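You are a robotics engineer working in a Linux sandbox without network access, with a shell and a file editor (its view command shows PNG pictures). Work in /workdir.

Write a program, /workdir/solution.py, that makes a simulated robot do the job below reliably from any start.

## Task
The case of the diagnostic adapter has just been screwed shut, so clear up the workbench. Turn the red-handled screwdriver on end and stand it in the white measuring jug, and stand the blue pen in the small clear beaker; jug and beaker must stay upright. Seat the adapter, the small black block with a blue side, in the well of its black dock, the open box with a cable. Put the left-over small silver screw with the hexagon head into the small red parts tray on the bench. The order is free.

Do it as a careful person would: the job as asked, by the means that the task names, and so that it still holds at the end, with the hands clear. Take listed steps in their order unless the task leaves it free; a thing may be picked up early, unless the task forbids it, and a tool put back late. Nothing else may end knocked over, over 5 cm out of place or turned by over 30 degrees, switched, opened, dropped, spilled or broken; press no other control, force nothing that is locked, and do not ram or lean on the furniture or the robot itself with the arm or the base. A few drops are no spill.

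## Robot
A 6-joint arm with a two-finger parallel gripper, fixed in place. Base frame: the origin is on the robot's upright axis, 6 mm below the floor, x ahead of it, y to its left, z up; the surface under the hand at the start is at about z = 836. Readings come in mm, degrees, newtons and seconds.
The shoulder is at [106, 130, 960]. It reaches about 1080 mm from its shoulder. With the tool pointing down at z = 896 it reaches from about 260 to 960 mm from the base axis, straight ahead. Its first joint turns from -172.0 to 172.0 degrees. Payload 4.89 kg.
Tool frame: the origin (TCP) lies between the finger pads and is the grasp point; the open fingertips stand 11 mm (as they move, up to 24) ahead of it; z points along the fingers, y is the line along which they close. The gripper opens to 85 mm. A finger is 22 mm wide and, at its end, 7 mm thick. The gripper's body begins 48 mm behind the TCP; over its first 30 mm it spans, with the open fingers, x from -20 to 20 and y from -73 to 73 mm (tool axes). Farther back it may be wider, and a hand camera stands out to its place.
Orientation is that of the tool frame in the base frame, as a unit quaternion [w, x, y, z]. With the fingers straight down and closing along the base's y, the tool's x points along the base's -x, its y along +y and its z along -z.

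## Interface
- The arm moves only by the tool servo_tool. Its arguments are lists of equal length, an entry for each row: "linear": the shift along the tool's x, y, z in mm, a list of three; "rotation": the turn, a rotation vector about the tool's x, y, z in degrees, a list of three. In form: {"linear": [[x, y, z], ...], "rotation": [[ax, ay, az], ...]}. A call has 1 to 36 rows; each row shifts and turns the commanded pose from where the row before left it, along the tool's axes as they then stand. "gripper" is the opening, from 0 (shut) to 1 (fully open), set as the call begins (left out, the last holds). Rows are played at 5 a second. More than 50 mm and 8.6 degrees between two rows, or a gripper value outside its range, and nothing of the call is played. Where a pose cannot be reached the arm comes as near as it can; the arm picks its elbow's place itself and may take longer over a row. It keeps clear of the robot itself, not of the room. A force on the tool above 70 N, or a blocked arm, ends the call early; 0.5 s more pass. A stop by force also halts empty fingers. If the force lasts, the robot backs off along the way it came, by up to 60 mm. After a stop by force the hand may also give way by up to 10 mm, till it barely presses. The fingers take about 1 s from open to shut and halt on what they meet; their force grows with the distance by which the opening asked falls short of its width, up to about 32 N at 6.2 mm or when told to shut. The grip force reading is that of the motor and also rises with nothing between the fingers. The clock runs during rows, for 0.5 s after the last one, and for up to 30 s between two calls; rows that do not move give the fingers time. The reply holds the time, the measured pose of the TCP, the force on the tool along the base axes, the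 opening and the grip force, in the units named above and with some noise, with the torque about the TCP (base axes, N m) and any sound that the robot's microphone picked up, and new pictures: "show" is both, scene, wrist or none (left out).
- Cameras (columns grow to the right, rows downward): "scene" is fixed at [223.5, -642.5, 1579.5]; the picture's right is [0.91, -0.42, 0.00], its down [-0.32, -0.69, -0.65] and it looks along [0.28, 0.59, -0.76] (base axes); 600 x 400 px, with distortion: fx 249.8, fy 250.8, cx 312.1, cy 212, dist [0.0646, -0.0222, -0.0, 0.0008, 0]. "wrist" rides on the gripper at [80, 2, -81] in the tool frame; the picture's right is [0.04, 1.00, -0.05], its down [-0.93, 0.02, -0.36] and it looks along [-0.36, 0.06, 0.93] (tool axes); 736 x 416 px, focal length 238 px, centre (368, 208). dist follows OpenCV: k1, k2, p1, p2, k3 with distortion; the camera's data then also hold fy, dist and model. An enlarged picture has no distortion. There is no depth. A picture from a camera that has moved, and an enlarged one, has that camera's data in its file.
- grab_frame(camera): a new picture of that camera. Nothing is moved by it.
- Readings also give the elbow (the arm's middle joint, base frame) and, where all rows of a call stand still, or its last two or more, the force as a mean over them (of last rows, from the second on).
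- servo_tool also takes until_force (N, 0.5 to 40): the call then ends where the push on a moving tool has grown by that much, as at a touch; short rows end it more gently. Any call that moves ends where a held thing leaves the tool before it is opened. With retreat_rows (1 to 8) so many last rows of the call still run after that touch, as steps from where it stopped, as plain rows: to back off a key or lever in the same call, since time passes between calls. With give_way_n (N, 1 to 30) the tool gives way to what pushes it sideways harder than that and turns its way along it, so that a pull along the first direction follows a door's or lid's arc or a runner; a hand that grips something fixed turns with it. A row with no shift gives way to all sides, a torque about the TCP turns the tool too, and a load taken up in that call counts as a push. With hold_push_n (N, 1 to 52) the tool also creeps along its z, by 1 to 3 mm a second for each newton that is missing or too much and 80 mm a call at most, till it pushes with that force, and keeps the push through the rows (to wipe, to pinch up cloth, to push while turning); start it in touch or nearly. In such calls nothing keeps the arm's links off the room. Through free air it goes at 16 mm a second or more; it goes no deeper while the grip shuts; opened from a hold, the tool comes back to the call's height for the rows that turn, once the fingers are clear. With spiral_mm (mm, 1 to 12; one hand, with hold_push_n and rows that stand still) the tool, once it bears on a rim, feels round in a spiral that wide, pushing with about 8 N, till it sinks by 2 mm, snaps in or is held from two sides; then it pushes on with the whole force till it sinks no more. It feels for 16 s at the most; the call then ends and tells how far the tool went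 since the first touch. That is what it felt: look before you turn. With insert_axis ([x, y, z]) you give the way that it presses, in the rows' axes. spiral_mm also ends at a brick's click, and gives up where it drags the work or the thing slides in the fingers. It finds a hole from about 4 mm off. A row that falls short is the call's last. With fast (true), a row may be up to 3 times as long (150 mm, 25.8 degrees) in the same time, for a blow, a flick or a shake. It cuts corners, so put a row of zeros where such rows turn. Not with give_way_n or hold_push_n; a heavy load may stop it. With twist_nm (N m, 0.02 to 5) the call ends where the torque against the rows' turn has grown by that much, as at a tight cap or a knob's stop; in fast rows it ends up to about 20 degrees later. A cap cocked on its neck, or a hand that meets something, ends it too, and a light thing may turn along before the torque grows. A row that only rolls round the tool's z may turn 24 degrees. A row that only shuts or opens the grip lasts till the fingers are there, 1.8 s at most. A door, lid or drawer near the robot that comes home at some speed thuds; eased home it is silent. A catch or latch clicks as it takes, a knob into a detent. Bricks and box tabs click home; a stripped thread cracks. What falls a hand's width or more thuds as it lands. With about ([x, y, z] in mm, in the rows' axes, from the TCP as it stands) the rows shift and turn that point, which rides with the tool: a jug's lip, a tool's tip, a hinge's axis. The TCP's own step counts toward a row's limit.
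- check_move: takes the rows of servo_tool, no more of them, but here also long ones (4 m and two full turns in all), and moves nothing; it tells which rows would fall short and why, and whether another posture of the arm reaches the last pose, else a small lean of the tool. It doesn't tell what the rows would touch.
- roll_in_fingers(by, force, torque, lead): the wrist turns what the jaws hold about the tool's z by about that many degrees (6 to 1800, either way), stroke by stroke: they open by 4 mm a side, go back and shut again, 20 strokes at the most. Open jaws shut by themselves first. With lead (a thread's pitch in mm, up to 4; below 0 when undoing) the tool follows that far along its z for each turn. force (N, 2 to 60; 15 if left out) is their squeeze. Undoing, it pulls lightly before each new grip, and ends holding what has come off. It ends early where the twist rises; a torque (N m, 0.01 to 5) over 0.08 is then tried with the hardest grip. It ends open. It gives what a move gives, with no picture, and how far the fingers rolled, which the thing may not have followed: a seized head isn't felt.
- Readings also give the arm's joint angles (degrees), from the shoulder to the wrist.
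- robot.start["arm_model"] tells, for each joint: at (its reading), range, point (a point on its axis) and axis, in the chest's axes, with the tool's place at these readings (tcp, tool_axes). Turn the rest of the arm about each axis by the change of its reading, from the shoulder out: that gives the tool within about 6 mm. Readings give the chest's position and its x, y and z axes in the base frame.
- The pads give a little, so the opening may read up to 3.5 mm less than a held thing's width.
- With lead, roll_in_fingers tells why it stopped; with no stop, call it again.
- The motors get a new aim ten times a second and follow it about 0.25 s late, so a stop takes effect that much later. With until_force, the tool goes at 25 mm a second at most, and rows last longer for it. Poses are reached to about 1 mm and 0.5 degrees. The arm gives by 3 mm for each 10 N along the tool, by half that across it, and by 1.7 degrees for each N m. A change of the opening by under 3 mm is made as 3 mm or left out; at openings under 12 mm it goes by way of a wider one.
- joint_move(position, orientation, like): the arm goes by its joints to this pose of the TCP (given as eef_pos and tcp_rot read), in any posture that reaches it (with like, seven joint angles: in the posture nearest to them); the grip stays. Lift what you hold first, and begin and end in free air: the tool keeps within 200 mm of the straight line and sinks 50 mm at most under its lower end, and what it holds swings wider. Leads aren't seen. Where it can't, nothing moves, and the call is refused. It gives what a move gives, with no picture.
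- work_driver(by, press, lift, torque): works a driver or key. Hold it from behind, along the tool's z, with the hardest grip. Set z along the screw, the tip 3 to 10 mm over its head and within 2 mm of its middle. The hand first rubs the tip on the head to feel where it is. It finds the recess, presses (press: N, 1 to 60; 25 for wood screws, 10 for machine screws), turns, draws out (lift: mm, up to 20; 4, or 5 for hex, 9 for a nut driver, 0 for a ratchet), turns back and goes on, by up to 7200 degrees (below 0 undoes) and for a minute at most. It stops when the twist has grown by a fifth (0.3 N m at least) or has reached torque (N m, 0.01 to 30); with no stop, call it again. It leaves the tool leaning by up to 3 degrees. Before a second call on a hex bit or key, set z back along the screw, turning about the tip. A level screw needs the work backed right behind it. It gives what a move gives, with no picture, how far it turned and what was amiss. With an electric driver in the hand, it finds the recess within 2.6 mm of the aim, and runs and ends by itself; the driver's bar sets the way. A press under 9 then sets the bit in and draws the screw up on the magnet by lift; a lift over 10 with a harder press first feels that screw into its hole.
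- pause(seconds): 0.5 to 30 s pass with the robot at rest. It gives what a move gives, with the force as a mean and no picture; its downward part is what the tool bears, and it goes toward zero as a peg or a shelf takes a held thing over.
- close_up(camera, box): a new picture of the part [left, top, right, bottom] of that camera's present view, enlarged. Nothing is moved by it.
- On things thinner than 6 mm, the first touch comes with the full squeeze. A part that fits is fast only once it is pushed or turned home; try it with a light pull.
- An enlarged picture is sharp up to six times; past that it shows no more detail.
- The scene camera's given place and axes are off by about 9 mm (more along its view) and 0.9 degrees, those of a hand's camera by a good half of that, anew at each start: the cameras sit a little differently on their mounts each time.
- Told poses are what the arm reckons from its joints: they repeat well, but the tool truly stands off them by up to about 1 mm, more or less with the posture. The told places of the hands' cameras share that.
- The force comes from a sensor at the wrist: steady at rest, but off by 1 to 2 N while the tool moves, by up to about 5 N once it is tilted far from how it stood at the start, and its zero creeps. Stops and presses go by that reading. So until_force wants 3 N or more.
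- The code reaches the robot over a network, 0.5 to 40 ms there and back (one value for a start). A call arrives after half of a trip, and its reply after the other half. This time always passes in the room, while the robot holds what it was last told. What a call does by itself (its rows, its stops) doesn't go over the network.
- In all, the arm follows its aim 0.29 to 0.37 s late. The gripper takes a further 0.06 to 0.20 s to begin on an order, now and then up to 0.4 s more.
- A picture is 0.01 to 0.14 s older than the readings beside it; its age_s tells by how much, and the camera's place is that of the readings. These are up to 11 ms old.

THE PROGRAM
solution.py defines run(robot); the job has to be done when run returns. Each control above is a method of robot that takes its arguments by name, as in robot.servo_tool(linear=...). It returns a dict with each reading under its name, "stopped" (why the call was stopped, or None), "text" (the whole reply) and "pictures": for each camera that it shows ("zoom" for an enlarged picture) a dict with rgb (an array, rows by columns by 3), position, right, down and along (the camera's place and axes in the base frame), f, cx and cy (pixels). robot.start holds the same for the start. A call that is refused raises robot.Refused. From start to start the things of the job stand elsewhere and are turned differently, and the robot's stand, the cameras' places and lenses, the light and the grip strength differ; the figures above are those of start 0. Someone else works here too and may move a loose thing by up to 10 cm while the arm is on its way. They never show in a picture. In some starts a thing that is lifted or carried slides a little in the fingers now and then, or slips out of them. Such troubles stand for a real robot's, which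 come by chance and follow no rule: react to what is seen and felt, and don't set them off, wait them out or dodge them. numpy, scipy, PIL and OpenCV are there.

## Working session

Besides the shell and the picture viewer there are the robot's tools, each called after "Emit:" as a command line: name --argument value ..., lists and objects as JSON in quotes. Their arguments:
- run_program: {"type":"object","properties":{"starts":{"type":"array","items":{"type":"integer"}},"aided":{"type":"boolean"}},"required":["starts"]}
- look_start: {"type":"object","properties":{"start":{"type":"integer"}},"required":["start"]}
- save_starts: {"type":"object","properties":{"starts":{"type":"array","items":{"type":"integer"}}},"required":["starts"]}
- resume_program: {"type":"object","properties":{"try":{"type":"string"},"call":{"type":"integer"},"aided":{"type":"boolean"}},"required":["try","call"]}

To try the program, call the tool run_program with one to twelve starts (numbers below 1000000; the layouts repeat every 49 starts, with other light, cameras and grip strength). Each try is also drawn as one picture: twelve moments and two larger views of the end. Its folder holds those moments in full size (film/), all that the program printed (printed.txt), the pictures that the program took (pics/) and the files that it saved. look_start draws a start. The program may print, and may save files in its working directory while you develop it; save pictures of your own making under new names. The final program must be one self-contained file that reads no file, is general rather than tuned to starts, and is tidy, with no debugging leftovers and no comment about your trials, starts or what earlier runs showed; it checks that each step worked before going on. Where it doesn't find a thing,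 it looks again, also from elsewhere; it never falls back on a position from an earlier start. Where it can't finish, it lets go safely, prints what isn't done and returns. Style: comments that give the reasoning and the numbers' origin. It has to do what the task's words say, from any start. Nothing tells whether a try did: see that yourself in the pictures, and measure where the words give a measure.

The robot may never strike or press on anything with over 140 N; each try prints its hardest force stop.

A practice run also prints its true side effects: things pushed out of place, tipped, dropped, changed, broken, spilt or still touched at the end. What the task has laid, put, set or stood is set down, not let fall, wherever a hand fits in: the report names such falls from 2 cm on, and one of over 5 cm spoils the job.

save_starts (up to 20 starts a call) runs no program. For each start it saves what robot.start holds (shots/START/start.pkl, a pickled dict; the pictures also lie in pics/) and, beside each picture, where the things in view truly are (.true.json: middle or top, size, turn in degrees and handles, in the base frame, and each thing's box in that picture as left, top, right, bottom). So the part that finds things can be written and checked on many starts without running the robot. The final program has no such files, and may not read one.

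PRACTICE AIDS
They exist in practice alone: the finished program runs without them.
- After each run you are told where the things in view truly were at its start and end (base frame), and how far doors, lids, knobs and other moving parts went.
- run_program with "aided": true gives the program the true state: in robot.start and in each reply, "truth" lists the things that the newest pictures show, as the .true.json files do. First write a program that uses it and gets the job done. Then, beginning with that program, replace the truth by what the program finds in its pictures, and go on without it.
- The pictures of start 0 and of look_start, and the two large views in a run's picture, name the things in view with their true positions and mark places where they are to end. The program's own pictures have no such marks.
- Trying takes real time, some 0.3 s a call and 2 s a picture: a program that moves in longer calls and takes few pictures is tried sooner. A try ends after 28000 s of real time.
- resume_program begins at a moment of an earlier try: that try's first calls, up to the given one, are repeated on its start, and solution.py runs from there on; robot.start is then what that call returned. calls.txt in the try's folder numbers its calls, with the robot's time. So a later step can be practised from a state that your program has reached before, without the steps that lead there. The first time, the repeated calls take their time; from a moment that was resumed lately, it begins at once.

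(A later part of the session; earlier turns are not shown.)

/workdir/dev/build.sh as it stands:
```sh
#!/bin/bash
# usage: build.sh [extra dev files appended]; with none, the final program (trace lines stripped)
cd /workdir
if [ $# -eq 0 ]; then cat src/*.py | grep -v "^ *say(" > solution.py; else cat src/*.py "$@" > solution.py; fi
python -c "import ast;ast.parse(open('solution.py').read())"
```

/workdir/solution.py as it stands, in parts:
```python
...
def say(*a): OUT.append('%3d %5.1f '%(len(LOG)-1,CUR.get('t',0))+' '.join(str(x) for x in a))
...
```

View /tmp/b.png

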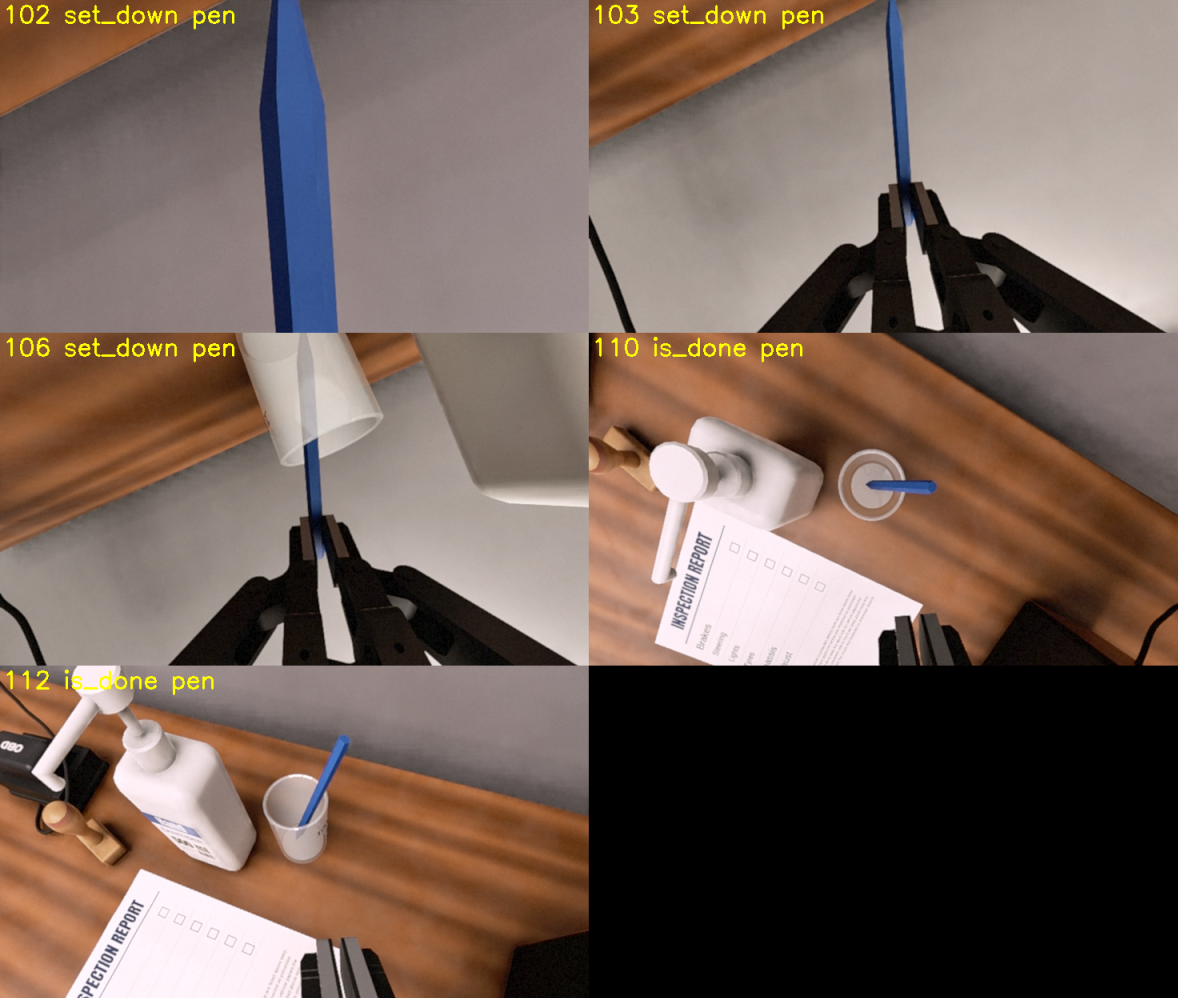

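```bash
cd /workdir && dev/build.sh && awk 'length>120' solution.py | wc -l && grep -c "say(" solution.py; wc solution.py; sed -n 1,460p solution.py
```

```text
0
0
 1768 11987 92848 solution.py
"""Clear up the workbench: adapter into its dock, screw into the tray, pen into the beaker, screwdriver into the jug.

The robot first looks the bench over with the camera on its hand. These pictures give the camera's
true mount, the bench's place and height, and where each thing stands; things are found by their
colour and placed by fitting their outlines. Then, for each chore, it looks afresh at the home and
the thing, picks a grasp that suits both, carries the thing along a route that is clear of the room,
lowers it by feel, lets go, and looks whether it is at home.

Whatever goes amiss (a thing that has been moved, a slip, an unexpected touch) raises a Setback.
The hand then lays down what it holds, and the chore begins again with looking.
"""

import contextlib
import itertools
from dataclasses import dataclass, replace

import cv2
import numpy as np
from scipy.optimize import least_squares
from scipy.sparse.csgraph import dijkstra
from scipy.spatial.transform import Rotation


class Setback(Exception):
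    """A step did not work out; the caller looks again and tries anew."""


@contextlib.contextmanager
def despite_setbacks():
    """Tell of a setback and go on."""
    try:
        yield
    except Setback as setback:
        print(f"Setback: {setback}.")


# --------------------------------------------------------------------------- geometry
# Poses are 4 x 4 matrices in mm; most helpers also take whole stacks of them.

def pose(axes=np.eye(3), origin=np.zeros(3)):
    axes, origin = np.asarray(axes, float), np.asarray(origin, float)
    out = np.zeros(np.broadcast_shapes(axes.shape[:-2], origin.shape[:-1]) + (4, 4))
    out[..., :3, :3], out[..., :3, 3], out[..., 3, 3] = axes, origin, 1
    return out


def vector(x, y, z):
    return np.stack(np.broadcast_arrays(x, y, z), -1).astype(float)


def shift(x=0, y=0, z=0):
    return pose(origin=vector(x, y, z))


def turn(axis, degrees):
    """Rotation about the x, y or z axis."""
    angle = np.radians(degrees)
    i, j = {"x": (1, 2), "y": (2, 0), "z": (0, 1)}[axis]
    out = pose(origin=np.zeros(np.shape(angle) + (3,)))
    out[..., i, i] = out[..., j, j] = np.cos(angle)
    out[..., j, i], out[..., i, j] = np.sin(angle), -np.sin(angle)
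    return out


def nudge(six):
    """The pose for a rotation vector in degrees and a shift in mm."""
    return pose(Rotation.from_rotvec(six[:3], degrees=True).as_matrix(), six[3:])


def inverse(frame):
    back = np.swapaxes(frame[..., :3, :3], -1, -2)
    return pose(back, -(back @ frame[..., :3, 3:])[..., 0])


def apply(frame, points):
    """Points (n x 3) given in a frame, or in each of a stack of frames, as seen from outside."""
    return np.asarray(points, float) @ np.swapaxes(frame[..., :3, :3], -1, -2) + frame[..., None, :3, 3]


def step_between(first, second):
    """Shift (mm) and rotation vector (degrees) that lead from one pose to the other, in the first's axes."""
    step = inverse(first) @ second
    return step[..., :3, 3], Rotation.from_matrix(step[..., :3, :3]).as_rotvec(degrees=True)


def length(vectors):
    return np.linalg.norm(vectors, axis=-1)


def unit(vectors):
    return vectors / length(vectors)[..., None]


def heading_of(direction):
    return np.degrees(np.arctan2(direction[..., 1], direction[..., 0]))


def ramp(value, zero, one):
    """0 at `zero`, 1 at `one`, linear between and flat beyond."""
    return np.clip((value - zero) / (one - zero), 0, 1)


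def combinations(*choices):
    """One flat array for each list of choices, together running through all their combinations."""
    return [grid.ravel() for grid in np.meshgrid(*choices, indexing="ij")]


def best_of(rated):
    """The (score, choice) pair with the highest score."""
    return max(rated, key=lambda pair: pair[0], default=(-np.inf, None))


def distance_to_segment(points, start, end):
    along = end - start
    share = np.clip(((points - start) * along).sum(-1) / (along * along).sum(-1), 0, 1)
    return length(points - start - share[..., None] * along)


# --------------------------------------------------------------------------- the arm's shape

FULL_GAP = 85.0
PAD_HALF_WIDTH = 11.0


def fingertip(gap):
    """How far the fingertips stand ahead of the TCP. They swing on 57.5 mm links: 11 mm open, 24 mm shut."""
    return np.sqrt(57.5 ** 2 - (gap / 2 - 5.5) ** 2) - 33.2


def hand_spheres(gap, camera):
    """Spheres (x, y, z, radius) round the hand in the tool frame; sizes from the data sheet and pictures of it."""
    tip, inner = fingertip(gap), gap / 2
    spheres = []
    for x, side in itertools.product((-7, 7), (-1, 1)):
        spheres += [(x, side * (inner + 4), tip - back, 5) for back in (4, 13, 22, 31)]
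        spheres += [(x, side * (inner + 10), tip - 44, 12), (x, side * (inner + 24), tip - 53, 12),
                    (x, side * 57, -74, 17)]
    spheres += [(0, -14, -92, 33), (0, 14, -92, 33), (-46, 0, -103, 22), (-46, 0, -125, 22), (55, 0, -110, 15),
                (*(camera[:3, 3] - 14 * camera[:3, 2]), 25), (0, 0, -125, 42), (0, 0, -155, 42)]
    return np.array(spheres, float)


def hand_outline(gap):
    """Convex pieces (corner points, tool frame) of the parts of the hand that its own camera sees."""
    tip, inner = fingertip(gap), gap / 2
    profiles = [(11, [(inner, tip), (inner + 8, tip), (inner + 14, tip - 38), (inner, tip - 38)]),
                (20, [(inner, tip - 38), (inner + 32, tip - 44), (72, -80), (30, -90), (5, -76)]),
                (38, [(0, -70), (30, -70), (42, -90), (0, -90)]), (20, [(0, -62), (25, -62), (0, -90)])]
    return [np.array([(x, side * y, z) for x in (-half, half) for y, z in profile], float)
            for half, profile in profiles for side in (-1, 1)]


class Kinematics:
    """Closed-form kinematics of the arm in the posture it starts in: elbow up, wrist not flipped."""

    # The listed third joint is a rigid stand-in.
    REAL = [0, 1, 3, 4, 5, 6]
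    # Capsules round the post on the robot's stand and its head, as wide as the controller keeps off them.
    POST = [(vector(-88, -156, foot), vector(-88, -156, 1800), radius) for foot, radius in ((700, 58), (1560, 137))]

    def __init__(self, start):
        model = start["arm_model"]
        points = np.array(model["point"], float)[self.REAL]
        axes = np.array(model["axis"], float)[self.REAL]
        self.root = points[0] + np.round(start["chest position"])
        self.upper_arm = length(np.cross(points[2] - points[1], axes[1]))
        self.forearm = length(np.cross(points[3] - points[2], axes[1]))
        self.sideways = (points[5] - points[0]) @ axes[1]
        self.wrist = length(np.cross(points[5] - points[4], axes[5]))
        self.tool = (model["tcp"] - points[4]) @ axes[5]
        # Stay 4 degrees off the stops, and away from the stretched elbow and the folded wrist,
        # where small steps of the tool take large ones of the joints.
        self.limits = np.array(model["range"], float)[self.REAL] + [4, -4]
        self.limits[2, 0], self.limits[4] = 10, (20, 155)

    def frames(self, joints):
        """Frames at the shoulder, the elbow, the first wrist joint, the wrist's middle and the TCP."""
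        q = np.moveaxis(joints, -1, 0)
        shoulder = pose(origin=self.root) @ turn("z", q[0])
        elbow = shoulder @ turn("y", q[1]) @ shift(z=self.upper_arm)
        wrist = elbow @ turn("y", q[2]) @ shift(z=self.forearm) @ turn("y", -q[3])
        middle = wrist @ shift(self.wrist, self.sideways)
        tool = middle @ turn("x", 90 - q[4]) @ turn("y", 180) @ turn("z", q[5]) @ shift(z=self.tool)
        return shoulder, elbow, wrist, middle, tool

    def tool_pose(self, joints):
        return self.frames(joints)[-1]

    def joints_for(self, tool):
        """Joint angles for tool poses, and whether they lie within the limits."""
        along = tool[..., :3, 2]
        x, y, z = np.moveaxis(tool[..., :3, 3] - self.tool * along - self.root, -1, 0)
        out = np.sqrt(np.maximum(x * x + y * y - self.sideways ** 2, 0))
        swing = np.arctan2(y, x) - np.arctan2(self.sideways, out)
        pitch = np.arctan2(along[..., 0] * np.cos(swing) + along[..., 1] * np.sin(swing), -along[..., 2])
        roll = np.arcsin(np.clip(along[..., 0] * np.sin(swing) - along[..., 1] * np.cos(swing), -1, 1))
        out, z = out - self.wrist * np.cos(pitch), z - self.wrist * np.sin(pitch)
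        a, b = self.upper_arm, self.forearm
        bend = np.arccos(np.clip((out * out + z * z - a * a - b * b) / (2 * a * b), -1, 1))
        lean = np.arctan2(out, z) - np.arctan2(b * np.sin(bend), a + b * np.cos(bend))
        joints = np.degrees(np.stack([swing, lean, bend, lean + bend + pitch, np.pi / 2 + roll, 0 * roll], -1))
        rest = inverse(self.tool_pose(joints)) @ tool
        joints[..., 5] = heading_of(rest[..., :3, 0])
        within = ((joints >= self.limits[:, 0]) & (joints <= self.limits[:, 1])).all(-1)
        return joints, within & (out > 60)

    def links(self, joints):
        """Capsules (start, end, radius) round the arm's castings, from the base out to the tool flange."""
        shoulder, elbow, wrist, middle, tool = self.frames(joints)

        def at(frame, *point):
            return apply(frame, [point])

        side = self.sideways
        return [(at(shoulder, 0, 0, -170), at(shoulder, 0, 0, 15), 70),
                (at(shoulder, 0, side, 0), at(elbow, 0, side, 0), 62),
                (at(elbow, 0, side + 10, 0), at(elbow, 0, 15, 0), 62),
                (at(elbow, 0, 7, 0), at(wrist, 0, 7, 0), 43),
                (at(wrist, 0, -17, 0), at(wrist, 0, side, 0), 44),
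                (at(wrist, -20, side, 0), at(middle, 0, 0, 0), 44),
                (at(tool, 0, 0, -self.tool - 20), at(tool, 0, 0, -180), 44)]


# --------------------------------------------------------------------------- pictures

# How far the hand's camera is said to sit off its told pose: degrees about, and mm along, its axes.
MOUNT_ERROR = np.array([0.5, 0.5, 0.5, 5, 5, 5])


class View:
    """A picture with its camera's pose, and its colours judged against the wood of the bench."""

    def __init__(self, picture, mount=np.eye(4), hidden=()):
        """mount corrects the camera's told pose; hidden lists convex pieces (base frame) that block the view."""
        self.rgb = picture["rgb"]
        self.told = pose(np.column_stack([picture[k] for k in ("right", "down", "along")]), picture["position"])
        self.pose = self.told @ mount
        self.focal = np.array([picture["f"], picture.get("fy", picture["f"])], float)
        # The camera counts from the picture's corner, arrays from the first pixel's middle.
        self.centre = np.array([picture["cx"], picture["cy"]]) - 0.5
        self.radial = np.array(picture.get("dist", (0, 0)), float)[:2]
        self.size = np.array(self.rgb.shape[1::-1])
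        self.open = np.ones(self.rgb.shape[:2], np.float32)
        for piece in hidden:
            self.hide(piece)
        self._judge_colours()

    @property
    def eye(self):
        return self.pose[:3, 3]

    def project(self, points):
        local = (points - self.eye) @ self.pose[:3, :3]
        flat = local[..., :2] / np.maximum(local[..., 2:], 1)
        square = np.minimum((flat * flat).sum(-1, keepdims=True), 3)
        return self.centre + self.focal * flat * (1 + self.radial[0] * square + self.radial[1] * square ** 2)

    def bearings(self, pixels):
        """Unit rays through pixels, in the camera's own axes."""
        flat = bent = (pixels - self.centre) / self.focal
        for _ in range(5):
            square = (flat * flat).sum(-1, keepdims=True)
            flat = bent / (1 + self.radial[0] * square + self.radial[1] * square ** 2)
        return unit(vector(flat[..., 0], flat[..., 1], 1))

    def tone(self, name, pixels):
        return sample(self.tones[name], pixels) / np.float32(255)

    def tone_at(self, name, points):
        """A tone at (rows x columns x 3) points, and whether they are in sight."""
        pixels = self.project(points)
        return self.tone(name, pixels), sample(self.open, pixels) > 0.99

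    def outline(self, piece):
        """The polygon that a convex piece covers; what lies less than 5 mm ahead of the lens is cut off."""
        depths = (piece - self.eye) @ self.pose[:3, 2:3] - 5
        ahead = depths[:, 0] > 0
        if not ahead.any():
            return np.full((1, 1, 2), -1, np.int32)
        near, far = piece[~ahead], piece[ahead, None]
        cuts = far + (near - far) * depths[ahead, None] / (depths[ahead, None] - depths[~ahead])
        pixels = self.project(np.vstack([piece[ahead], cuts.reshape(-1, 3)]))
        # Far corners are drawn in toward the middle, to keep them within the range of the drawing routines.
        pixels /= np.maximum(length(pixels) / 2e4, 1)[:, None]
        return cv2.convexHull(pixels.round().astype(np.int32))

    def hide(self, piece, margin=4):
        """Leave out what a convex piece covers, with a margin in mm for errors in its place."""
        grown = piece[:, None] + margin * np.vstack([np.eye(3), -np.eye(3)])
        cv2.fillConvexPoly(self.open, self.outline(grown.reshape(-1, 3)), 0)

    def _judge_colours(self):
        """Make a map from 0 to 1 for each kind of colour.

        Exposure and white balance change with each picture. In logarithms they are mere offsets,
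        so all is measured from the wood, which fills much of every view. On these scales red
        plastic lies at redness 0.65 and more; warmth is 1 for wood, 0 for grey and near -1 for
        blue; lightness is about 1.2 for paper and -0.7 for black plastic, or 0 where it shines.
        """
        smooth = cv2.GaussianBlur(self.rgb.astype(np.float32), (0, 0), 0.7) + 6
        r, g, b = cv2.split(np.log(smooth))
        redness, warmth, lightness = r - g, r - b, np.log(cv2.cvtColor(smooth, cv2.COLOR_RGB2GRAY))
        wood = (self.open > 0) & (abs(redness - 0.5) < 0.33) & (abs(g - b - 0.48) < 0.38) & (lightness > 3.5)
        # With no wood in the picture, its usual colour has to do.
        of_wood = ([np.median(scale[wood]) for scale in (redness, warmth, lightness)] if wood.mean() > 0.02
                   else (0.5, 1.0, np.median(lightness) - 0.3))
        self.redness, self.lightness = redness - of_wood[0], lightness - of_wood[2]
        self.warmth = warmth / max(of_wood[1], 0.3)
        red, plain = ramp(self.redness, 0.22, 0.52), ramp(self.warmth, 0.7, 0.3)
        # Black plastic that mirrors the wood is nearly as warm as it; wood in shadow is warmer still.
        mirroring = ramp(self.lightness, -0.6, -1.0) * ramp(self.warmth, 1.2, 0.7) * (1 - red)
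        dark = np.maximum(plain * ramp(self.lightness, 0.45, 0.05), mirroring)
        tones = {"red": red, "blue": ramp(self.warmth, 0.0, -0.5), "plain": plain, "dark": dark,
                 "gold": ramp(self.warmth, 0.3, 0.6) * ramp(self.lightness, -0.7, -0.2),
                 "steel": ramp(self.warmth, 0.7, -0.1),
                 "black": ramp(self.lightness, -0.4, -0.9) * dark,
                 "pale": plain * ramp(self.lightness, -0.35, 0.05),
                 "white": plain * ramp(self.lightness, -0.35, 1.2),
                 "milky": ramp(self.warmth, 0.85, 0.35) * ramp(self.lightness, -0.35, 0.05),
                 "tan": (1 - plain) * ramp(self.lightness - self.redness, 0.35, 0.7),
                 "wood": ramp(abs(self.redness), 0.32, 0.2) * (1 - np.maximum(plain, dark))}
        # A byte for each pixel is fine enough, and takes a quarter of the memory.
        self.tones = {tone: (255 * values).round().astype(np.uint8) for tone, values in tones.items()}


def sample(image, pixels):
    """An image's values at (rows x columns x 2) pixel positions; 0 outside it."""
    return cv2.remap(image, pixels.astype(np.float32), None, cv2.INTER_LINEAR)


def landmarks(view):
    """Rays to a picture's SIFT points, and their descriptors."""
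    finder = cv2.SIFT_create(nfeatures=1500, contrastThreshold=0.02, enable_precise_upscale=True)
    spots, looks = finder.detectAndCompute(cv2.cvtColor(view.rgb, cv2.COLOR_RGB2GRAY), view.open.astype(np.uint8))
    if len(spots) < 2:
        raise Setback("a picture shows nothing to go by")
    return view.bearings(np.array([spot.pt for spot in spots])), np.sqrt(looks / looks.sum(1, keepdims=True))


def calibrate(views, rough_height):
    """Find how the hand's camera truly sits, and the bench's height, from several of its pictures.

    Two rays to the same landmark have to meet. The mount that makes them meet best is the true
    one, and the level on which most of them then meet is the bench's top.
    """
    marks = [landmarks(view) for view in views]
    pairs = [(i, j, marks[i][0][best.queryIdx], marks[j][0][best.trainIdx])
             for i, j in itertools.combinations(range(len(views)), 2)
             for best, second in cv2.BFMatcher().knnMatch(marks[i][1], marks[j][1], k=2)
             if best.distance < 0.8 * second.distance]
    if len(pairs) < 100:
        raise Setback("too few landmarks to calibrate the hand's camera")
    first, second, first_rays, second_rays = map(np.array, zip(*pairs))
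    told = np.array([view.told for view in views])

    def meet(error):
        """By how many pixels the rays miss each other, where they meet, and whether that can be trusted."""
        cameras = told @ nudge(error)
        a = (cameras[first, :3, :3] @ first_rays[..., None])[..., 0]
        b = (cameras[second, :3, :3] @ second_rays[..., None])[..., 0]
        base, across = cameras[second, :3, 3] - cameras[first, :3, 3], np.cross(a, b)
        sine = length(across) + 1e-9
        far_a, far_b = ((np.cross(base, ray) * across).sum(1) / sine ** 2 for ray in (b, a))
        miss = (base * across).sum(1) / sine / (np.hypot(far_a, far_b) + 1) * views[0].focal[0]
        sound = (np.minimum(far_a, far_b) > 200) & (np.maximum(far_a, far_b) < 1600) & (sine > 0.15)
        return miss, cameras[first, :3, 3] + a * far_a[:, None], sound

    error = np.zeros(6)
    # The told pose is good to some 10 pixels; SIFT places a point to about 0.3.
    for gate, loss in ((12, "soft_l1"), (2, "cauchy")):
        miss, _, sound = meet(error)
        kept = sound & (abs(miss) < gate)
        error = least_squares(lambda e: np.r_[meet(e)[0][kept], 0.3 * e / MOUNT_ERROR], error,
                              loss=loss, f_scale=0.3).x
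    miss, points, sound = meet(error)
    heights = points[sound & (abs(miss) < 0.6), 2]
    levels = rough_height + np.arange(-40, 40, 0.25)
    votes = np.exp(-0.5 * ((heights[:, None] - levels) / 1.5) ** 2).sum(0)
    return nudge(error), levels[votes.argmax()]


class Plan:
    """A level grid of square cells onto which pictures are projected; rows run along its frame's x."""

    def __init__(self, frame, low, high, cell):
        self.frame, self.low, self.cell = frame, np.array(low, float), cell
        x, y = np.meshgrid(*(np.arange(a, b, cell) for a, b in zip(low, high)), indexing="ij")
        self.shape = x.shape
        self.points = apply(frame, vector(x, y, 0))

    def cells(self, points):
        """Column and row of base-frame points."""
        local = (points - self.frame[:3, 3]) @ self.frame[:3, :2]
        return ((local - self.low) / self.cell)[..., ::-1]

    def place(self, cells):
        """Base-frame points of (column, row) positions."""
        local = np.asarray(cells, float)[..., ::-1] * self.cell + self.low
        return local @ self.frame[:3, :2].T + self.frame[:3, 3]

    def layers(self, views, tone, height=0):
        """For each view: a tone at this height above the cells, and whether the view shows that point."""
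        values, shown = zip(*(view.tone_at(tone, self.points + [0, 0, height]) for view in views))
        return np.array(values), np.array(shown)

    def mean(self, views, tone, height=0):
        values, shown = self.layers(views, tone, height)
        return (values * shown).sum(0) / np.maximum(shown.sum(0), 1).astype(np.float32)

    def most(self, views, tone, height=0):
        values, shown = self.layers(views, tone, height)
        return (values * shown).max(0)

    def footprint(self, pieces, margin=0):
        mask = np.zeros(self.shape, np.uint8)
        for piece in pieces:
            cv2.fillConvexPoly(mask, cv2.convexHull(self.cells(piece).round().astype(np.int32)), 1)
        return cv2.dilate(mask, disc(margin / self.cell)) > 0


def disc(radius):
    return cv2.getStructuringElement(cv2.MORPH_ELLIPSE, (2 * round(radius) + 1,) * 2)


def blobs(mask):
    """The (column, row) positions in each connected patch of a mask, largest first."""
    count, labels, boxes, _ = cv2.connectedComponentsWithStats(mask.astype(np.uint8))
    patches = [np.argwhere(labels[y:y + h, x:x + w] == k)[:, ::-1] + (x, y)
               for k, (x, y, w, h, _) in zip(range(count), boxes) if k]
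    return sorted((patch.astype(np.float32) for patch in patches), key=len, reverse=True)


BENCH = np.array([730.0, 1600.0])


def find_bench(views, height):
    """The bench's frame: its origin at the top's front right corner, x toward the wall.

    The top is the rectangle of its size that takes in the most wood and the least of anything else.
    """
    cell = 6
    plan = Plan(shift(z=height), (-900, -1500), (2100, 1500), cell)
    wood, shown = plan.layers(views, "wood")
    # Things cover much of the top, so what is not wood counts little against it.
    votes = (((wood - 0.15) * shown).sum(0) / (shown.sum(0) + 0.5)).astype(np.float32)
    window = tuple((BENCH[::-1] / cell).round().astype(int))

    def best_at(heading):
        turned = Plan(turn("z", heading) @ shift(z=height), (0, -1500), (1400, 1500), cell)
        sums = cv2.blur(sample(votes, plan.cells(turned.points)), window, borderType=cv2.BORDER_CONSTANT)
        # Where an end is out of sight, a whole stretch of places does equally well; take its middle.
        return sums.max(), heading, turned.place(np.argwhere(sums > sums.max() - 1e-4).mean(0)[::-1])

    rough = max(map(best_at, np.arange(-75, 76, 5)), key=lambda match: match[0])[1]
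    score, heading, middle = max(map(best_at, rough + np.arange(-4, 4.1, 0.25)), key=lambda match: match[0])
    if score < 0.04:
        raise Setback("no bench in sight")
    return shift(*middle) @ turn("z", heading) @ shift(*-BENCH / 2)
```

```bash
cd /workdir && sed -n 461,930p solution.py
```

```text
# --------------------------------------------------------------------------- the things

def block(size, rounding=0, middle=(0, 0, 0)):
    """Corner points of a box with rounded edges."""
    corners = np.array(list(itertools.product((-1, 1), repeat=3)))
    bulges = unit(np.array(list(itertools.product((0, 1), repeat=3))[1:], float)) if rounding else np.zeros((1, 3))
    return (corners[:, None] * (np.array(size) / 2 - rounding + rounding * bulges)).reshape(-1, 3) + middle


def turned_part(*profile, sides=24):
    """Points of a body that is round about z, from (z, radius) pairs."""
    angles = np.arange(sides) * 2 * np.pi / sides
    return np.vstack([vector(radius * np.cos(angles), radius * np.sin(angles), z) for z, radius in profile])


def rod_part(*profile):
    """The same, round about x."""
    return turned_part(*profile, sides=12)[:, ::-1]


def walls(long, wide, high, thick):
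    """The four walls of an open box."""
    return [wall for side in (-0.5, 0.5) for wall in (block((long, thick, high), 0, (0, side * (wide - thick), 0)),
                                                      block((thick, wide, high), 0, (side * (long - thick), 0, 0)))]


@dataclass(eq=False)
class Kind:
    """A thing's shape: convex parts (tone, points) about its middle, x along it and z up as it rests.

    The first part is the one searched for. A part with no tone is only something to keep clear of.
    """
    name: str
    parts: list
    symmetry: int  # it looks the same after so many degrees; 0 if it is round
    least_score: float = 0.5  # a match below this is taken for something else
    hollow: list = None  # the pieces to keep clear of, if there is room inside it
    spur: list = None  # points on a white handle or spout, which alone tells which way it is turned

    @property
    def pieces(self):
        return [points for _, points in self.parts]

    @property
    def points(self):
        return np.vstack(self.pieces)

    @property
    def rest(self):
        """The height of its middle above what it rests on."""
        return -self.points[:, 2].min()

    @property
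    def size(self):
        return np.ptp(self.points, axis=0)


# Sizes in mm, as measured on the things. Rods have their point at +x.
SCREWDRIVER = Kind("screwdriver", [("red", rod_part((-100, 6), (-92, 12), (-40, 12), (-20, 9), (-6, 10.5), (-3, 6.5))),
                                   ("pale", rod_part((0, 3), (100, 3)))], 360)
PEN = Kind("pen", [("blue", rod_part((-69, 4.5), (53, 4.5), (69, 0.8)))], 360)
SCREW = Kind("screw", [("pale", rod_part((-17.5, 4), (17.5, 4))),
                       ("pale", rod_part((-17.5, 6.5), (-12, 6.5)))], 360, 0.55)
ADAPTER = Kind("adapter", [("dark", block((80, 46, 50), 7))], 180)
DOCK = Kind("dock", [("dark", np.vstack([block((112, 78, 32)), block((120, 85, 9), 3, (0, 0, -11.5))])),
                     *[("gold", block((10, 10, 0), 0, (x, 0, -6))) for x in (-12, 12)]], 180, 0.38,
            hollow=walls(114, 80, 32, 13))
TRAY = Kind("tray", [("red", (turned_part((-15, 12), (15, 18), sides=12) + block((164, 94, 0))[::2, None])
                      .reshape(-1, 3))], 180, hollow=walls(200, 130, 30, 9))
JUG = Kind("jug", [("plain", turned_part((-62.5, 41), (62.5, 47))), (None, block((46, 14, 90), 0, (67, 0, 5)))], 0,
           spur=[(60, 0, 42), (72, 0, 42), (83, 0, 35), (82, 0, 20), (80, 0, 0), (76, 0, -20)])
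BEAKER = Kind("beaker", [("milky", turned_part((-37.5, 25), (37.5, 29)))], 0)
COMPUTER = Kind("computer", [("black", block((200, 115, 320), 10))], 180)
BOTTLE = Kind("pump bottle", [("pale", block((75, 60, 140), 12, (0, 0, -28))), (None, turned_part((42, 19), (98, 19))),
                              (None, block((22, 68, 30), 0, (0, -34, 79)))], 180, 0.6,
              spur=[(0, y, 87) for y in (-25, -35, -45, -52)])
REMOTE = Kind("remote control", [("dark", block((160, 44, 17), 5))], 180)
STAMP = Kind("stamp", [("tan", turned_part((14, 8), (20, 13), (26, 14), (32, 13), (39, 6))),
                       (None, turned_part((-39, 31), (-12, 31)))], 0, 0.3)
RODS, VESSELS = (PEN, SCREWDRIVER), (BEAKER, JUG)

# How far these floors lie above the bench.
VESSEL_FLOOR, WELL_FLOOR, TRAY_FLOOR = 6.0, 10.0, 4.0

# How far a pose may be off: degrees about and mm along the axes of a frame at the thing.
ON_BENCH = np.array([0, 0, 30, 30, 30, 0])
ANYHOW = np.array([20, 20, 20, 20, 20, 20])


def outline_points(view, piece, count):
    """Points spread evenly round the outline of a convex piece, and the outward normals there in the picture."""
    pixels = view.project(piece)
    ring = cv2.convexHull(pixels.astype(np.float32), returnPoints=False)[:, 0]
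    after = np.roll(ring, -1)
    spans = length(piece[after] - piece[ring])
    marks = (np.arange(count) + 0.5) / count * spans.sum()
    edge = np.searchsorted(np.cumsum(spans), marks)
    share = (1 + (marks - np.cumsum(spans)[edge]) / spans[edge])[:, None]
    along = unit(pixels[after[edge]] - pixels[ring[edge]] + 1e-9)
    return piece[ring[edge]] * (1 - share) + piece[after[edge]] * share, along[:, ::-1] * (1, -1)


def crossings(kind, place, views, offsets):
    """Run across a thing's expected outlines, at offsets in mm outward.

    Gives for each view and part: the view, the outline's points and normals where it is in
    sight, the pixels to a mm there, the tones met, and how many points there are in all.
    """
    for view, (tone, points) in itertools.product(views, kind.parts):
        piece = apply(place, points)
        if tone is None or ((piece - view.eye) @ view.pose[:3, 2]).min() < 10:
            continue
        count = 90 if points is kind.parts[0][1] else min(40, round(length(np.ptp(points, axis=0))))
        rim, normals = outline_points(view, piece, count)
        scale = view.focal[0] / ((rim - view.eye) @ view.pose[:3, 2])
        pixels = view.project(rim)[:, None] + (normals * scale[:, None])[:, None] * offsets[:, None]
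        shown = sample(view.open, pixels).min(1) > 0.99
        if shown.any():
            yield view, rim[shown], normals[shown], scale[shown], view.tone(tone, pixels[shown]), count


def agreement(kind, place, views):
    """From 0 to 1: how much of the outline has the thing's tone inside and not outside.

    Where the background has that tone as well, nothing can be told; that earns a little.
    """
    earned, share = [], 0
    for *_, tones, count in crossings(kind, place, views, np.array([-4, -3, -2, 3, 4.5])):
        inside, outside = tones[:, :3].max(1), tones[:, 3:].min(1)
        earned.append(inside * (1 - 0.7 * outside))
        share += len(tones) / count
    return float(np.concatenate(earned).mean() * ramp(share, 0.1, 0.4)) if earned else 0.0


def fit(kind, place, views, play=ON_BENCH, pivot=None, reaches=(10, 7, 5, 3, 3, 2)):
    """Move a thing's pose within its play (about a pivot, else level at its middle) till its outline lies on edges."""
    pivot = shift(*place[:3, 3]) if pivot is None else pivot
    motions, total = np.diag(play)[play > 0], 0

    def moved(amounts):
        return pivot @ nudge(amounts @ motions) @ inverse(pivot)

    for reach in reaches:
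        offsets = np.linspace(-1.5 * reach, 1.5 * reach, 37)
        probes = [moved(amounts) for amounts in 0.01 * np.eye(len(motions))]
        rows = []
        for view, rim, normals, scale, tones, _ in crossings(kind, place, views, offsets):
            # The edge is where the tone drops most from the 6 samples inside to the 6 outside.
            sums = np.cumsum(np.pad(tones, ((0, 0), (1, 0))), 1)
            drops = (sums[:, 6:-7] - sums[:, :-13] - sums[:, 13:] + sums[:, 7:-6]) / 6
            drops *= 1 - 0.15 * (offsets[6:-6] / reach) ** 2
            pixels = view.project(rim)
            slopes = [((view.project(apply(probe, rim)) - pixels) * normals).sum(1) / scale / 0.01 for probe in probes]
            rows.append(np.column_stack([*slopes, offsets[6:-6][drops.argmax(1)], ramp(drops.max(1), 0.08, 0.5)]))
        if not rows:
            break
        rows = np.vstack(rows)
        slopes, misses, strengths = rows[:, :-2], rows[:, -2], rows[:, -1]
        amounts = np.zeros(len(motions))
        for _ in range(4):
            weights = strengths / (1 + ((misses - slopes @ amounts) / (0.4 * reach)) ** 2)
            amounts = np.linalg.solve(slopes.T * weights @ slopes + np.eye(len(motions)),
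                                      slopes.T * weights @ misses - total)
        place, pivot, total = moved(amounts) @ place, moved(amounts) @ pivot, total + amounts
    return place


def likely_places(kind, views, plan):
    """The poses on a plan where a patch of the thing's tone has the footprint of its first part."""
    tone, points = kind.parts[0]
    low, high = points.min(0), points.max(0)
    # Only on the footprint do the views show the tone both near the part's foot and near its top.
    shares = (0.5,) if high[2] - low[2] < 28 else (0.15, 0.5, 0.85)
    heights = kind.rest + low[2] + np.array(shares) * (high[2] - low[2])
    solid = np.min([plan.mean(views, tone, height) for height in heights], 0) ** 1.5
    middle = (low + high) / 2 * (1, 1, 0)
    half = plan.cell * (np.ceil((length(high - low) / 2 + 12) / plan.cell) + 0.01)
    stencil = Plan(np.eye(4), (-half, -half), (half, half), plan.cell)
    # Step by the angle at which the ends move by half the part's width.
    headings = np.arange(0, 180, min(15, 57 * (high - low)[1] / (high - low)[0]) if kind.symmetry else 180)
    best, best_heading = np.full(plan.shape, -1, np.float32), np.zeros(plan.shape)
    for heading in headings:
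        piece = [apply(turn("z", heading), points - middle)]
        inner = stencil.footprint(piece)
        ring = stencil.footprint(piece, 10) & ~inner
        match = cv2.filter2D(solid, -1, inner / inner.sum() - 0.8 * ring / ring.sum())
        best_heading[match > best], best = heading, np.maximum(best, match)
    for _ in range(20):
        _, match, _, cell = cv2.minMaxLoc(best)
        if match < 0.1:
            return
        cv2.circle(best, cell, round(0.5 * (high - low)[0] / plan.cell), -1, cv2.FILLED)
        for flip in {0: (0,), 180: (0, 90), 360: (0, 180)}[kind.symmetry]:
            yield (pose(plan.frame[:3, :3], plan.place(cell)) @ turn("z", best_heading[cell[::-1]] + flip)
                   @ shift(*-middle[:2], kind.rest))


def screw_matches(views, plan):
    """The screw mirrors what is round it, so it has no true outline: rate each lone silver streak by its size."""
    silver, grey = (plan.mean(views, tone, 10) for tone in ("pale", "steel"))
    witnesses = plan.layers(views, "pale", 10)[1].sum(0)
    # A sheen on the wood is grey too, so try several levels of grey.
    for level in (0.15, 0.3, 0.45, 0.6, 0.72):
        streaks = cv2.morphologyEx((grey > level).astype(np.uint8), cv2.MORPH_CLOSE, disc(2 / plan.cell))
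        alone = cv2.blur((witnesses > 0) * ramp(max(level, 0.3) - grey, 0, 0.2), (round(50 / plan.cell),) * 2)
        for patch in blobs(streaks):
            if not 80 < len(patch) * plan.cell ** 2 < 600:
                continue
            points, cells = plan.place(patch), tuple(patch.T[::-1].astype(int))
            along = np.linalg.svd(points - points.mean(0), full_matrices=False)[2][0]
            axes = turn("z", heading_of(along))
            x, y, z = apply(inverse(axes), points).T
            long, wide, middle = np.ptp(x) + plan.cell, np.ptp(y) + plan.cell, (x.min() + x.max()) / 2
            score = (ramp(abs(long - 35), 14, 3) * ramp(wide, 22, 16) * ramp(np.percentile(silver[cells], 75), 0.1, 0.9)
                     * ramp(alone[cells].mean(), 0.2, 0.75) * ramp(witnesses[cells].mean() / len(views), 0, 0.5))
            # The head makes its end the heavier one.
            yield float(score), axes @ shift(middle, y.mean(), z[0] + SCREW.rest) @ turn("z", 180 * (x.mean() > middle))


def with_spur_found(kind, place, views):
    """A thing's pose, turned so that its handle or spout is where the views show something white and narrow."""
    headings = np.arange(0, 360, 5)
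    poses = place @ turn("z", headings)
    spurs, body = apply(poses, kind.spur), apply(place, kind.pieces[0] * (1.06, 1.06, 1))
    white, total = np.full(len(poses), 0.8), np.full(len(poses), 2.0)
    for view in views:
        shown = sample(cv2.fillConvexPoly(view.open.copy(), view.outline(body), 0), view.project(spurs))
        white += (shown * view.tone("white", view.project(spurs))).sum(1)
        total += shown.sum(1)
    scores = white / total - 0.4 * (np.roll(white / total, 4) + np.roll(white / total, -4))
    return poses[np.argmax(np.where((headings + 5) % (kind.symmetry or 5) <= 10, scores, -np.inf))]


def run_along(rod, place, views, reach):
    """Slide a rod's pose along itself to where its first part covers the most of its tone; give that share too."""
    tone, points = rod.parts[0]
    x, y = combinations(np.arange(points[0, 0], points[-1, 0]) + 0.5, np.linspace(-1, 1, 10))
    radii = np.interp(x, points[:, 0], length(points[:, 1:]))
    slides = np.arange(-reach, reach + 1)
    poses, shares = place @ shift(slides), -1e-4 * abs(slides)
    for view in views:
        values, shown = view.tone_at(tone, apply(poses, vector(x, y * radii, 0)))
        shares += np.where(shown, values, 0.5) @ radii / radii.sum() / len(views)
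    return shares.max(), poses[shares.argmax()]


def with_ends_found(rod, place, views):
    """A rod's pose with its ends put right; they are too little of its outline for a fit to tell them apart."""
    middle = rod.pieces[0][[0, -1], 0].mean()
    both_ways = [run_along(rod, way, views, 20) for way in (place, place @ shift(2 * middle) @ turn("z", 180))]
    place = best_of((4 * share + agreement(rod, way, views), way) for share, way in both_ways)[1]
    return fit(rod, place, views, reaches=(3, 3, 2))


def as_fallen(kind, place, views):
    """The pose of a rod that may have come to lie across other things, from a guess that has it flat."""
    free = fit(kind, place, views, ANYHOW, reaches=(20, 20, 14, 10, 7, 5, 3, 3, 2))
    dip = np.degrees(np.arcsin(-free[2, 0]))
    # Less than 5 mm is within the error of the fit; steeper than 40 degrees it would stand, not lie.
    if free[2, 3] - place[2, 3] < 5 or abs(dip) > 40:
        return place
    return shift(*free[:3, 3]) @ turn("z", heading_of(free[:3, 0])) @ turn("y", dip)


def as_upended(kind, place, views):
    """The pose of a block that may have tumbled onto its end, from a guess that has it flat."""
    upended = place @ shift(z=kind.size[0] / 2 - kind.rest) @ turn("y", 90)
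    return fit(kind, upended, views, reaches=(20, 14, 10, 7, 5, 3, 3, 2))


def find(kind, views, plan, possible, guess=None, fallen=False):
    """The score and pose of the best match for a thing that rests on a plan, among those that are `possible`."""
    if kind is SCREW:
        matches = screw_matches(views, plan)
    else:
        likely = itertools.islice((place for place in likely_places(kind, views, plan) if possible(place)), 8)
        # The taller a thing is, the more of the bench it hides, and the farther off the first guess is.
        reaches = [reach for reach in (40, 30, 20, 14) if reach <= kind.rest / 4] + [10, 7, 5, 3, 3, 2]
        places = [fit(kind, place, views, reaches=reaches) for place in likely]
        if fallen and kind in RODS:
            places += [as_fallen(kind, place, views) for place in places]
        if fallen and kind is ADAPTER:
            places += [as_upended(kind, place @ turn("z", heading), views) for place in places for heading in (0, 45)]
        matches = [(agreement(kind, place, views), place) for place in places]
        if guess is not None:
            # In a near tie the thing is taken to be where it was.
            place = fit(kind, guess, views, reaches=reaches)
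            matches.append((1.04 * agreement(kind, place, views), place))
    score, place = best_of(match for match in matches if possible(match[1]))
    if place is not None and kind.spur:
        place = with_spur_found(kind, place, views)
    if place is not None and kind in RODS:
        place = with_ends_found(kind, place, views)
    return score, place


def label_offset(place, view):
    """How far from the middle of the adapter's top a view shows its white lettering (x, y); NaN if not at all."""
    x, y = np.meshgrid(np.arange(-32, 32.1, 0.5), np.arange(-16, 16.1, 0.5))
    top = place @ shift(z=ADAPTER.rest)
    pixels = view.project(apply(top, vector(x, y, 0)))
    lightness = sample(view.lightness, pixels)
    case, white = np.percentile(lightness, (50, 96))
    letters = (lightness > (case + 2 * white) / 3) & (view.tone("pale", pixels) - view.tone("blue", pixels) > 0.5)
    # The letters cover about an eighth of this patch.
    if unit(view.eye - top[:3, 3]) @ top[:3, 2] < 0.25 or white - case < 0.5 or not 0.05 < letters.mean() < 0.25:
        return np.full(2, np.nan)
    return np.array([np.percentile(axis[letters], (3, 97)).mean() for axis in (x, y)])


def find_on_dock(dock, views):
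    """The adapter's pose if it has fallen onto its dock, else None. Black on black, it shows no outline there."""
    plan = Plan(dock @ shift(z=DOCK.rest + ADAPTER.size[2]), (-80, -65), (80, 65), 0.5)
    # If it stands on the rim, the thin bright strokes of its 31 x 11 mm label meet at this height.
    strokes = np.min([cv2.morphologyEx(sample(view.lightness, view.project(plan.points)), cv2.MORPH_TOPHAT, disc(7))
                      for view in views], 0) * plan.layers(views, "pale")[0].min(0)
    for patch in blobs(cv2.morphologyEx((strokes > 0.3).astype(np.uint8), cv2.MORPH_CLOSE, disc(6))):
        points = plan.place(patch)
        _, spreads, axes = np.linalg.svd(points - points.mean(0), full_matrices=False)
        if length(spreads[:2] * np.sqrt(12 / len(points)) - (31, 11)) < 6:
            return shift(*points.mean(0) - (0, 0, ADAPTER.rest)) @ turn("z", heading_of(axes[0]))
    # The contacts make up 0.6 of this patch. If they are hidden, it is wedged in the well, near its middle.
    floor = Plan(dock @ shift(z=WELL_FLOOR - DOCK.rest), (-17, -5), (17, 5), 1)
    return dock @ shift(z=DOCK.rest + 6) if floor.most(views, "gold").mean() < 0.3 else None


def slid_in_hand(rod, end, pads, before, after):
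    """How a held rod has moved between two close-ups of one end of its coloured part; all in the tool frame.

    Between the pads it can only swing and slide. The camera is in the plane in which it does
    so, and tells the two apart by how wide the rod looks.
    """
    tone, half = rod.parts[0][0], rod.rest + 3
    marks = np.random.default_rng(0).uniform((-36, -half, 0), (10, half, 0), (1500, 3))
    shape = before.tone_at(tone, apply(end, marks)[None])[0][0] - 0.5
    swing, slide = combinations(np.arange(-25, 26), np.arange(-18, 19))
    ends = pads @ turn("y", swing) @ inverse(pads) @ end @ shift(slide)
    scores = np.concatenate([after.tone_at(tone, apply(batch, marks))[0] @ shape for batch in np.array_split(ends, 50)])
    # In a near tie, as against a background of its own colour, it is taken to have stayed.
    return ends[np.argmax(scores - 0.7 * np.hypot(swing, slide))] @ inverse(end)


def find_standing(rod, vessel, at, views):
    """The score and pose of a rod that has its point on the floor of a vessel and leans on its rim."""
    foot, mouth = (length(vessel.pieces[0][k, :2]) - 3 for k in (0, -1))
    out, around, bearing = combinations((0.1, 0.4, 0.7, 0.95), np.arange(0, 360, 20), np.arange(0, 360, 5))
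    tips = (at @ turn("z", around) @ shift(out * foot, 0, VESSEL_FLOOR - vessel.rest))[:, :3, 3]
    ups = unit((at @ turn("z", bearing) @ shift(mouth - rod.rest, 0, vessel.rest))[:, :3, 3] - tips)
    # Its colour has to show from the rim up to its end, and not beyond.
    marks = tips[:, None] + ups[:, None] * (rod.size[0] + np.array([-60, -46, -32, -20, -9, 22]))[:, None]
    scores = []
    for view in views:
        values, shown = view.tone_at(rod.parts[0][0], marks)
        scores.append((values * shown) @ (0.2, 0.2, 0.2, 0.2, 0.2, -0.1))
    scores = np.min(scores, 0)
    tip, up = tips[scores.argmax()], ups[scores.argmax()]
    leaning = turn("z", heading_of(up)) @ turn("y", 90 + np.degrees(np.arccos(up[2])))
    return scores.max(), shift(*tip) @ leaning @ shift(-rod.size[0] / 2)


# --------------------------------------------------------------------------- moving

class Arm:
    """The robot's controls, by absolute poses. It keeps the latest readings."""

    ROWS_PER_CALL = 36
    # Just under the controller's 50 mm and 8.6 degrees for a row.
    ROW_MM, ROW_DEGREES = 46.0, 8.0
    # The arm lags by up to 0.37 s and a picture by 0.14 s more; two still rows let both catch up.
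    SETTLE = 2

    def __init__(self, robot):
        self.robot, self.reading = robot, robot.start
        self.kinematics = Kinematics(robot.start)
        self.mount = np.eye(4)
        self.told_camera = inverse(self.pose) @ View(robot.start["pictures"]["wrist"]).told

    @property
    def pose(self):
        w, x, y, z = self.reading["tcp_rot"]
        return pose(Rotation.from_quat([x, y, z, w]).as_matrix(), self.reading["eef_pos"])

    @property
    def joints(self):
        return np.array(self.reading["joint angles"], float)[Kinematics.REAL]

    @property
    def gap(self):
        return float(np.clip(self.reading["finger_gap"], 0, FULL_GAP))

    @property
    def camera(self):
        """The hand's camera in the tool frame."""
        return self.told_camera @ self.mount

    def follow(self, poses, pace=1.0, gap=None, settle=SETTLE, **options):
        """Go through poses in straight lines at a share of the top speed. Tell why it stopped early, if it did."""
        rows, here = [], self.pose
        for target in poses:
            move, swing = step_between(here, target)
            count = max(1, int(np.ceil(max(length(move) / self.ROW_MM, length(swing) / self.ROW_DEGREES) / pace)))
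            for k in range(count):
                turned = Rotation.from_rotvec(swing * k / count, degrees=True)
                rows.append([*turned.inv().apply(move / count), *(swing / count)])
            here = target
        rows = np.array(rows + [[0.0] * 6] * settle)
        if gap is not None:
            options["gripper"] = float(np.clip(gap / FULL_GAP, 0, 1))
        for part in np.array_split(rows, -(-len(rows) // self.ROWS_PER_CALL)):
            linear, rotation = part[:, :3].tolist(), part[:, 3:].tolist()
            try:
                self.reading = self.robot.servo_tool(linear=linear, rotation=rotation, **options)
            except self.robot.Refused as refusal:
                return str(refusal)
            if self.reading["stopped"]:
                return self.reading["stopped"]
            if "out of reach" in self.reading["text"]:
                return "out of reach"
        return None

    def glide(self, route, pace=1.0, gap=None):
        """Go through postures with all joints turning evenly, which keeps them within their limits."""
        poses, shares = [], np.linspace(0, 1, 80)[:, None]
        for first, second in zip([self.joints, *route], route):
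            way = self.kinematics.tool_pose(first + shares * (second - first))
            moves, swings = step_between(way[:-1], way[1:])
            rows = np.r_[0, np.cumsum(np.maximum(length(moves) / self.ROW_MM, length(swings) / self.ROW_DEGREES))]
            marks = np.interp(np.linspace(0, rows[-1], int(1.02 * rows[-1] / pace) + 2), rows, shares[:, 0])
            # The repeated last pose is a still row, so that the lagging arm does not cut the corner.
            poses += list(self.kinematics.tool_pose(first + np.r_[marks[1:], 1][:, None] * (second - first)))
        return self.follow(poses, pace, gap, settle=self.SETTLE - 1)

    def feel(self, target, newtons, gently=0):
        """Go straight to a pose unless something is touched; the last `gently` mm at 8 mm a second."""
        way = target[:3, 3] - self.pose[:3, 3]
        stopped = None
        if length(way) > gently:
            stopped = self.follow([shift(*-gently * unit(way)) @ target], 0.1, settle=0, until_force=newtons)
        if gently and not stopped:
            stopped = self.follow([target], 0.035, settle=0, until_force=newtons)
        return stopped

    def set_gap(self, gap):
        """Open or shut the fingers; they take up to 0.6 s to begin and 1 s for their whole stroke."""
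        self.follow([], gap=gap, settle=3 + round(5 * abs(gap - self.gap) / FULL_GAP))

    def lens(self):
        """A view that stands for the hand's camera in the tool frame."""
        view = View(self.robot.start["pictures"]["wrist"])
        view.pose = self.camera
        return view

    def in_sight(self, points, gap):
        """Whether the hand's camera sees points (tool frame) past the fingers."""
        lens = self.lens()
        for piece in hand_outline(gap):
            lens.hide(piece)
        return sample(cv2.erode(lens.open, disc(10), borderValue=0), lens.project(points)) > 0.99

    def view(self, around=None):
        """A picture from the hand's camera, enlarged to the points `around`."""
        if around is None:
            picture = self.robot.grab_frame(camera="wrist")["pictures"]["wrist"]
        else:
            picture = self.close_up("wrist", self.lens().project(apply(inverse(self.pose), around)))
        return self.view_of(picture)

    def view_of(self, picture):
        return View(picture, self.mount, [apply(self.pose, piece) for piece in hand_outline(self.gap)])
```

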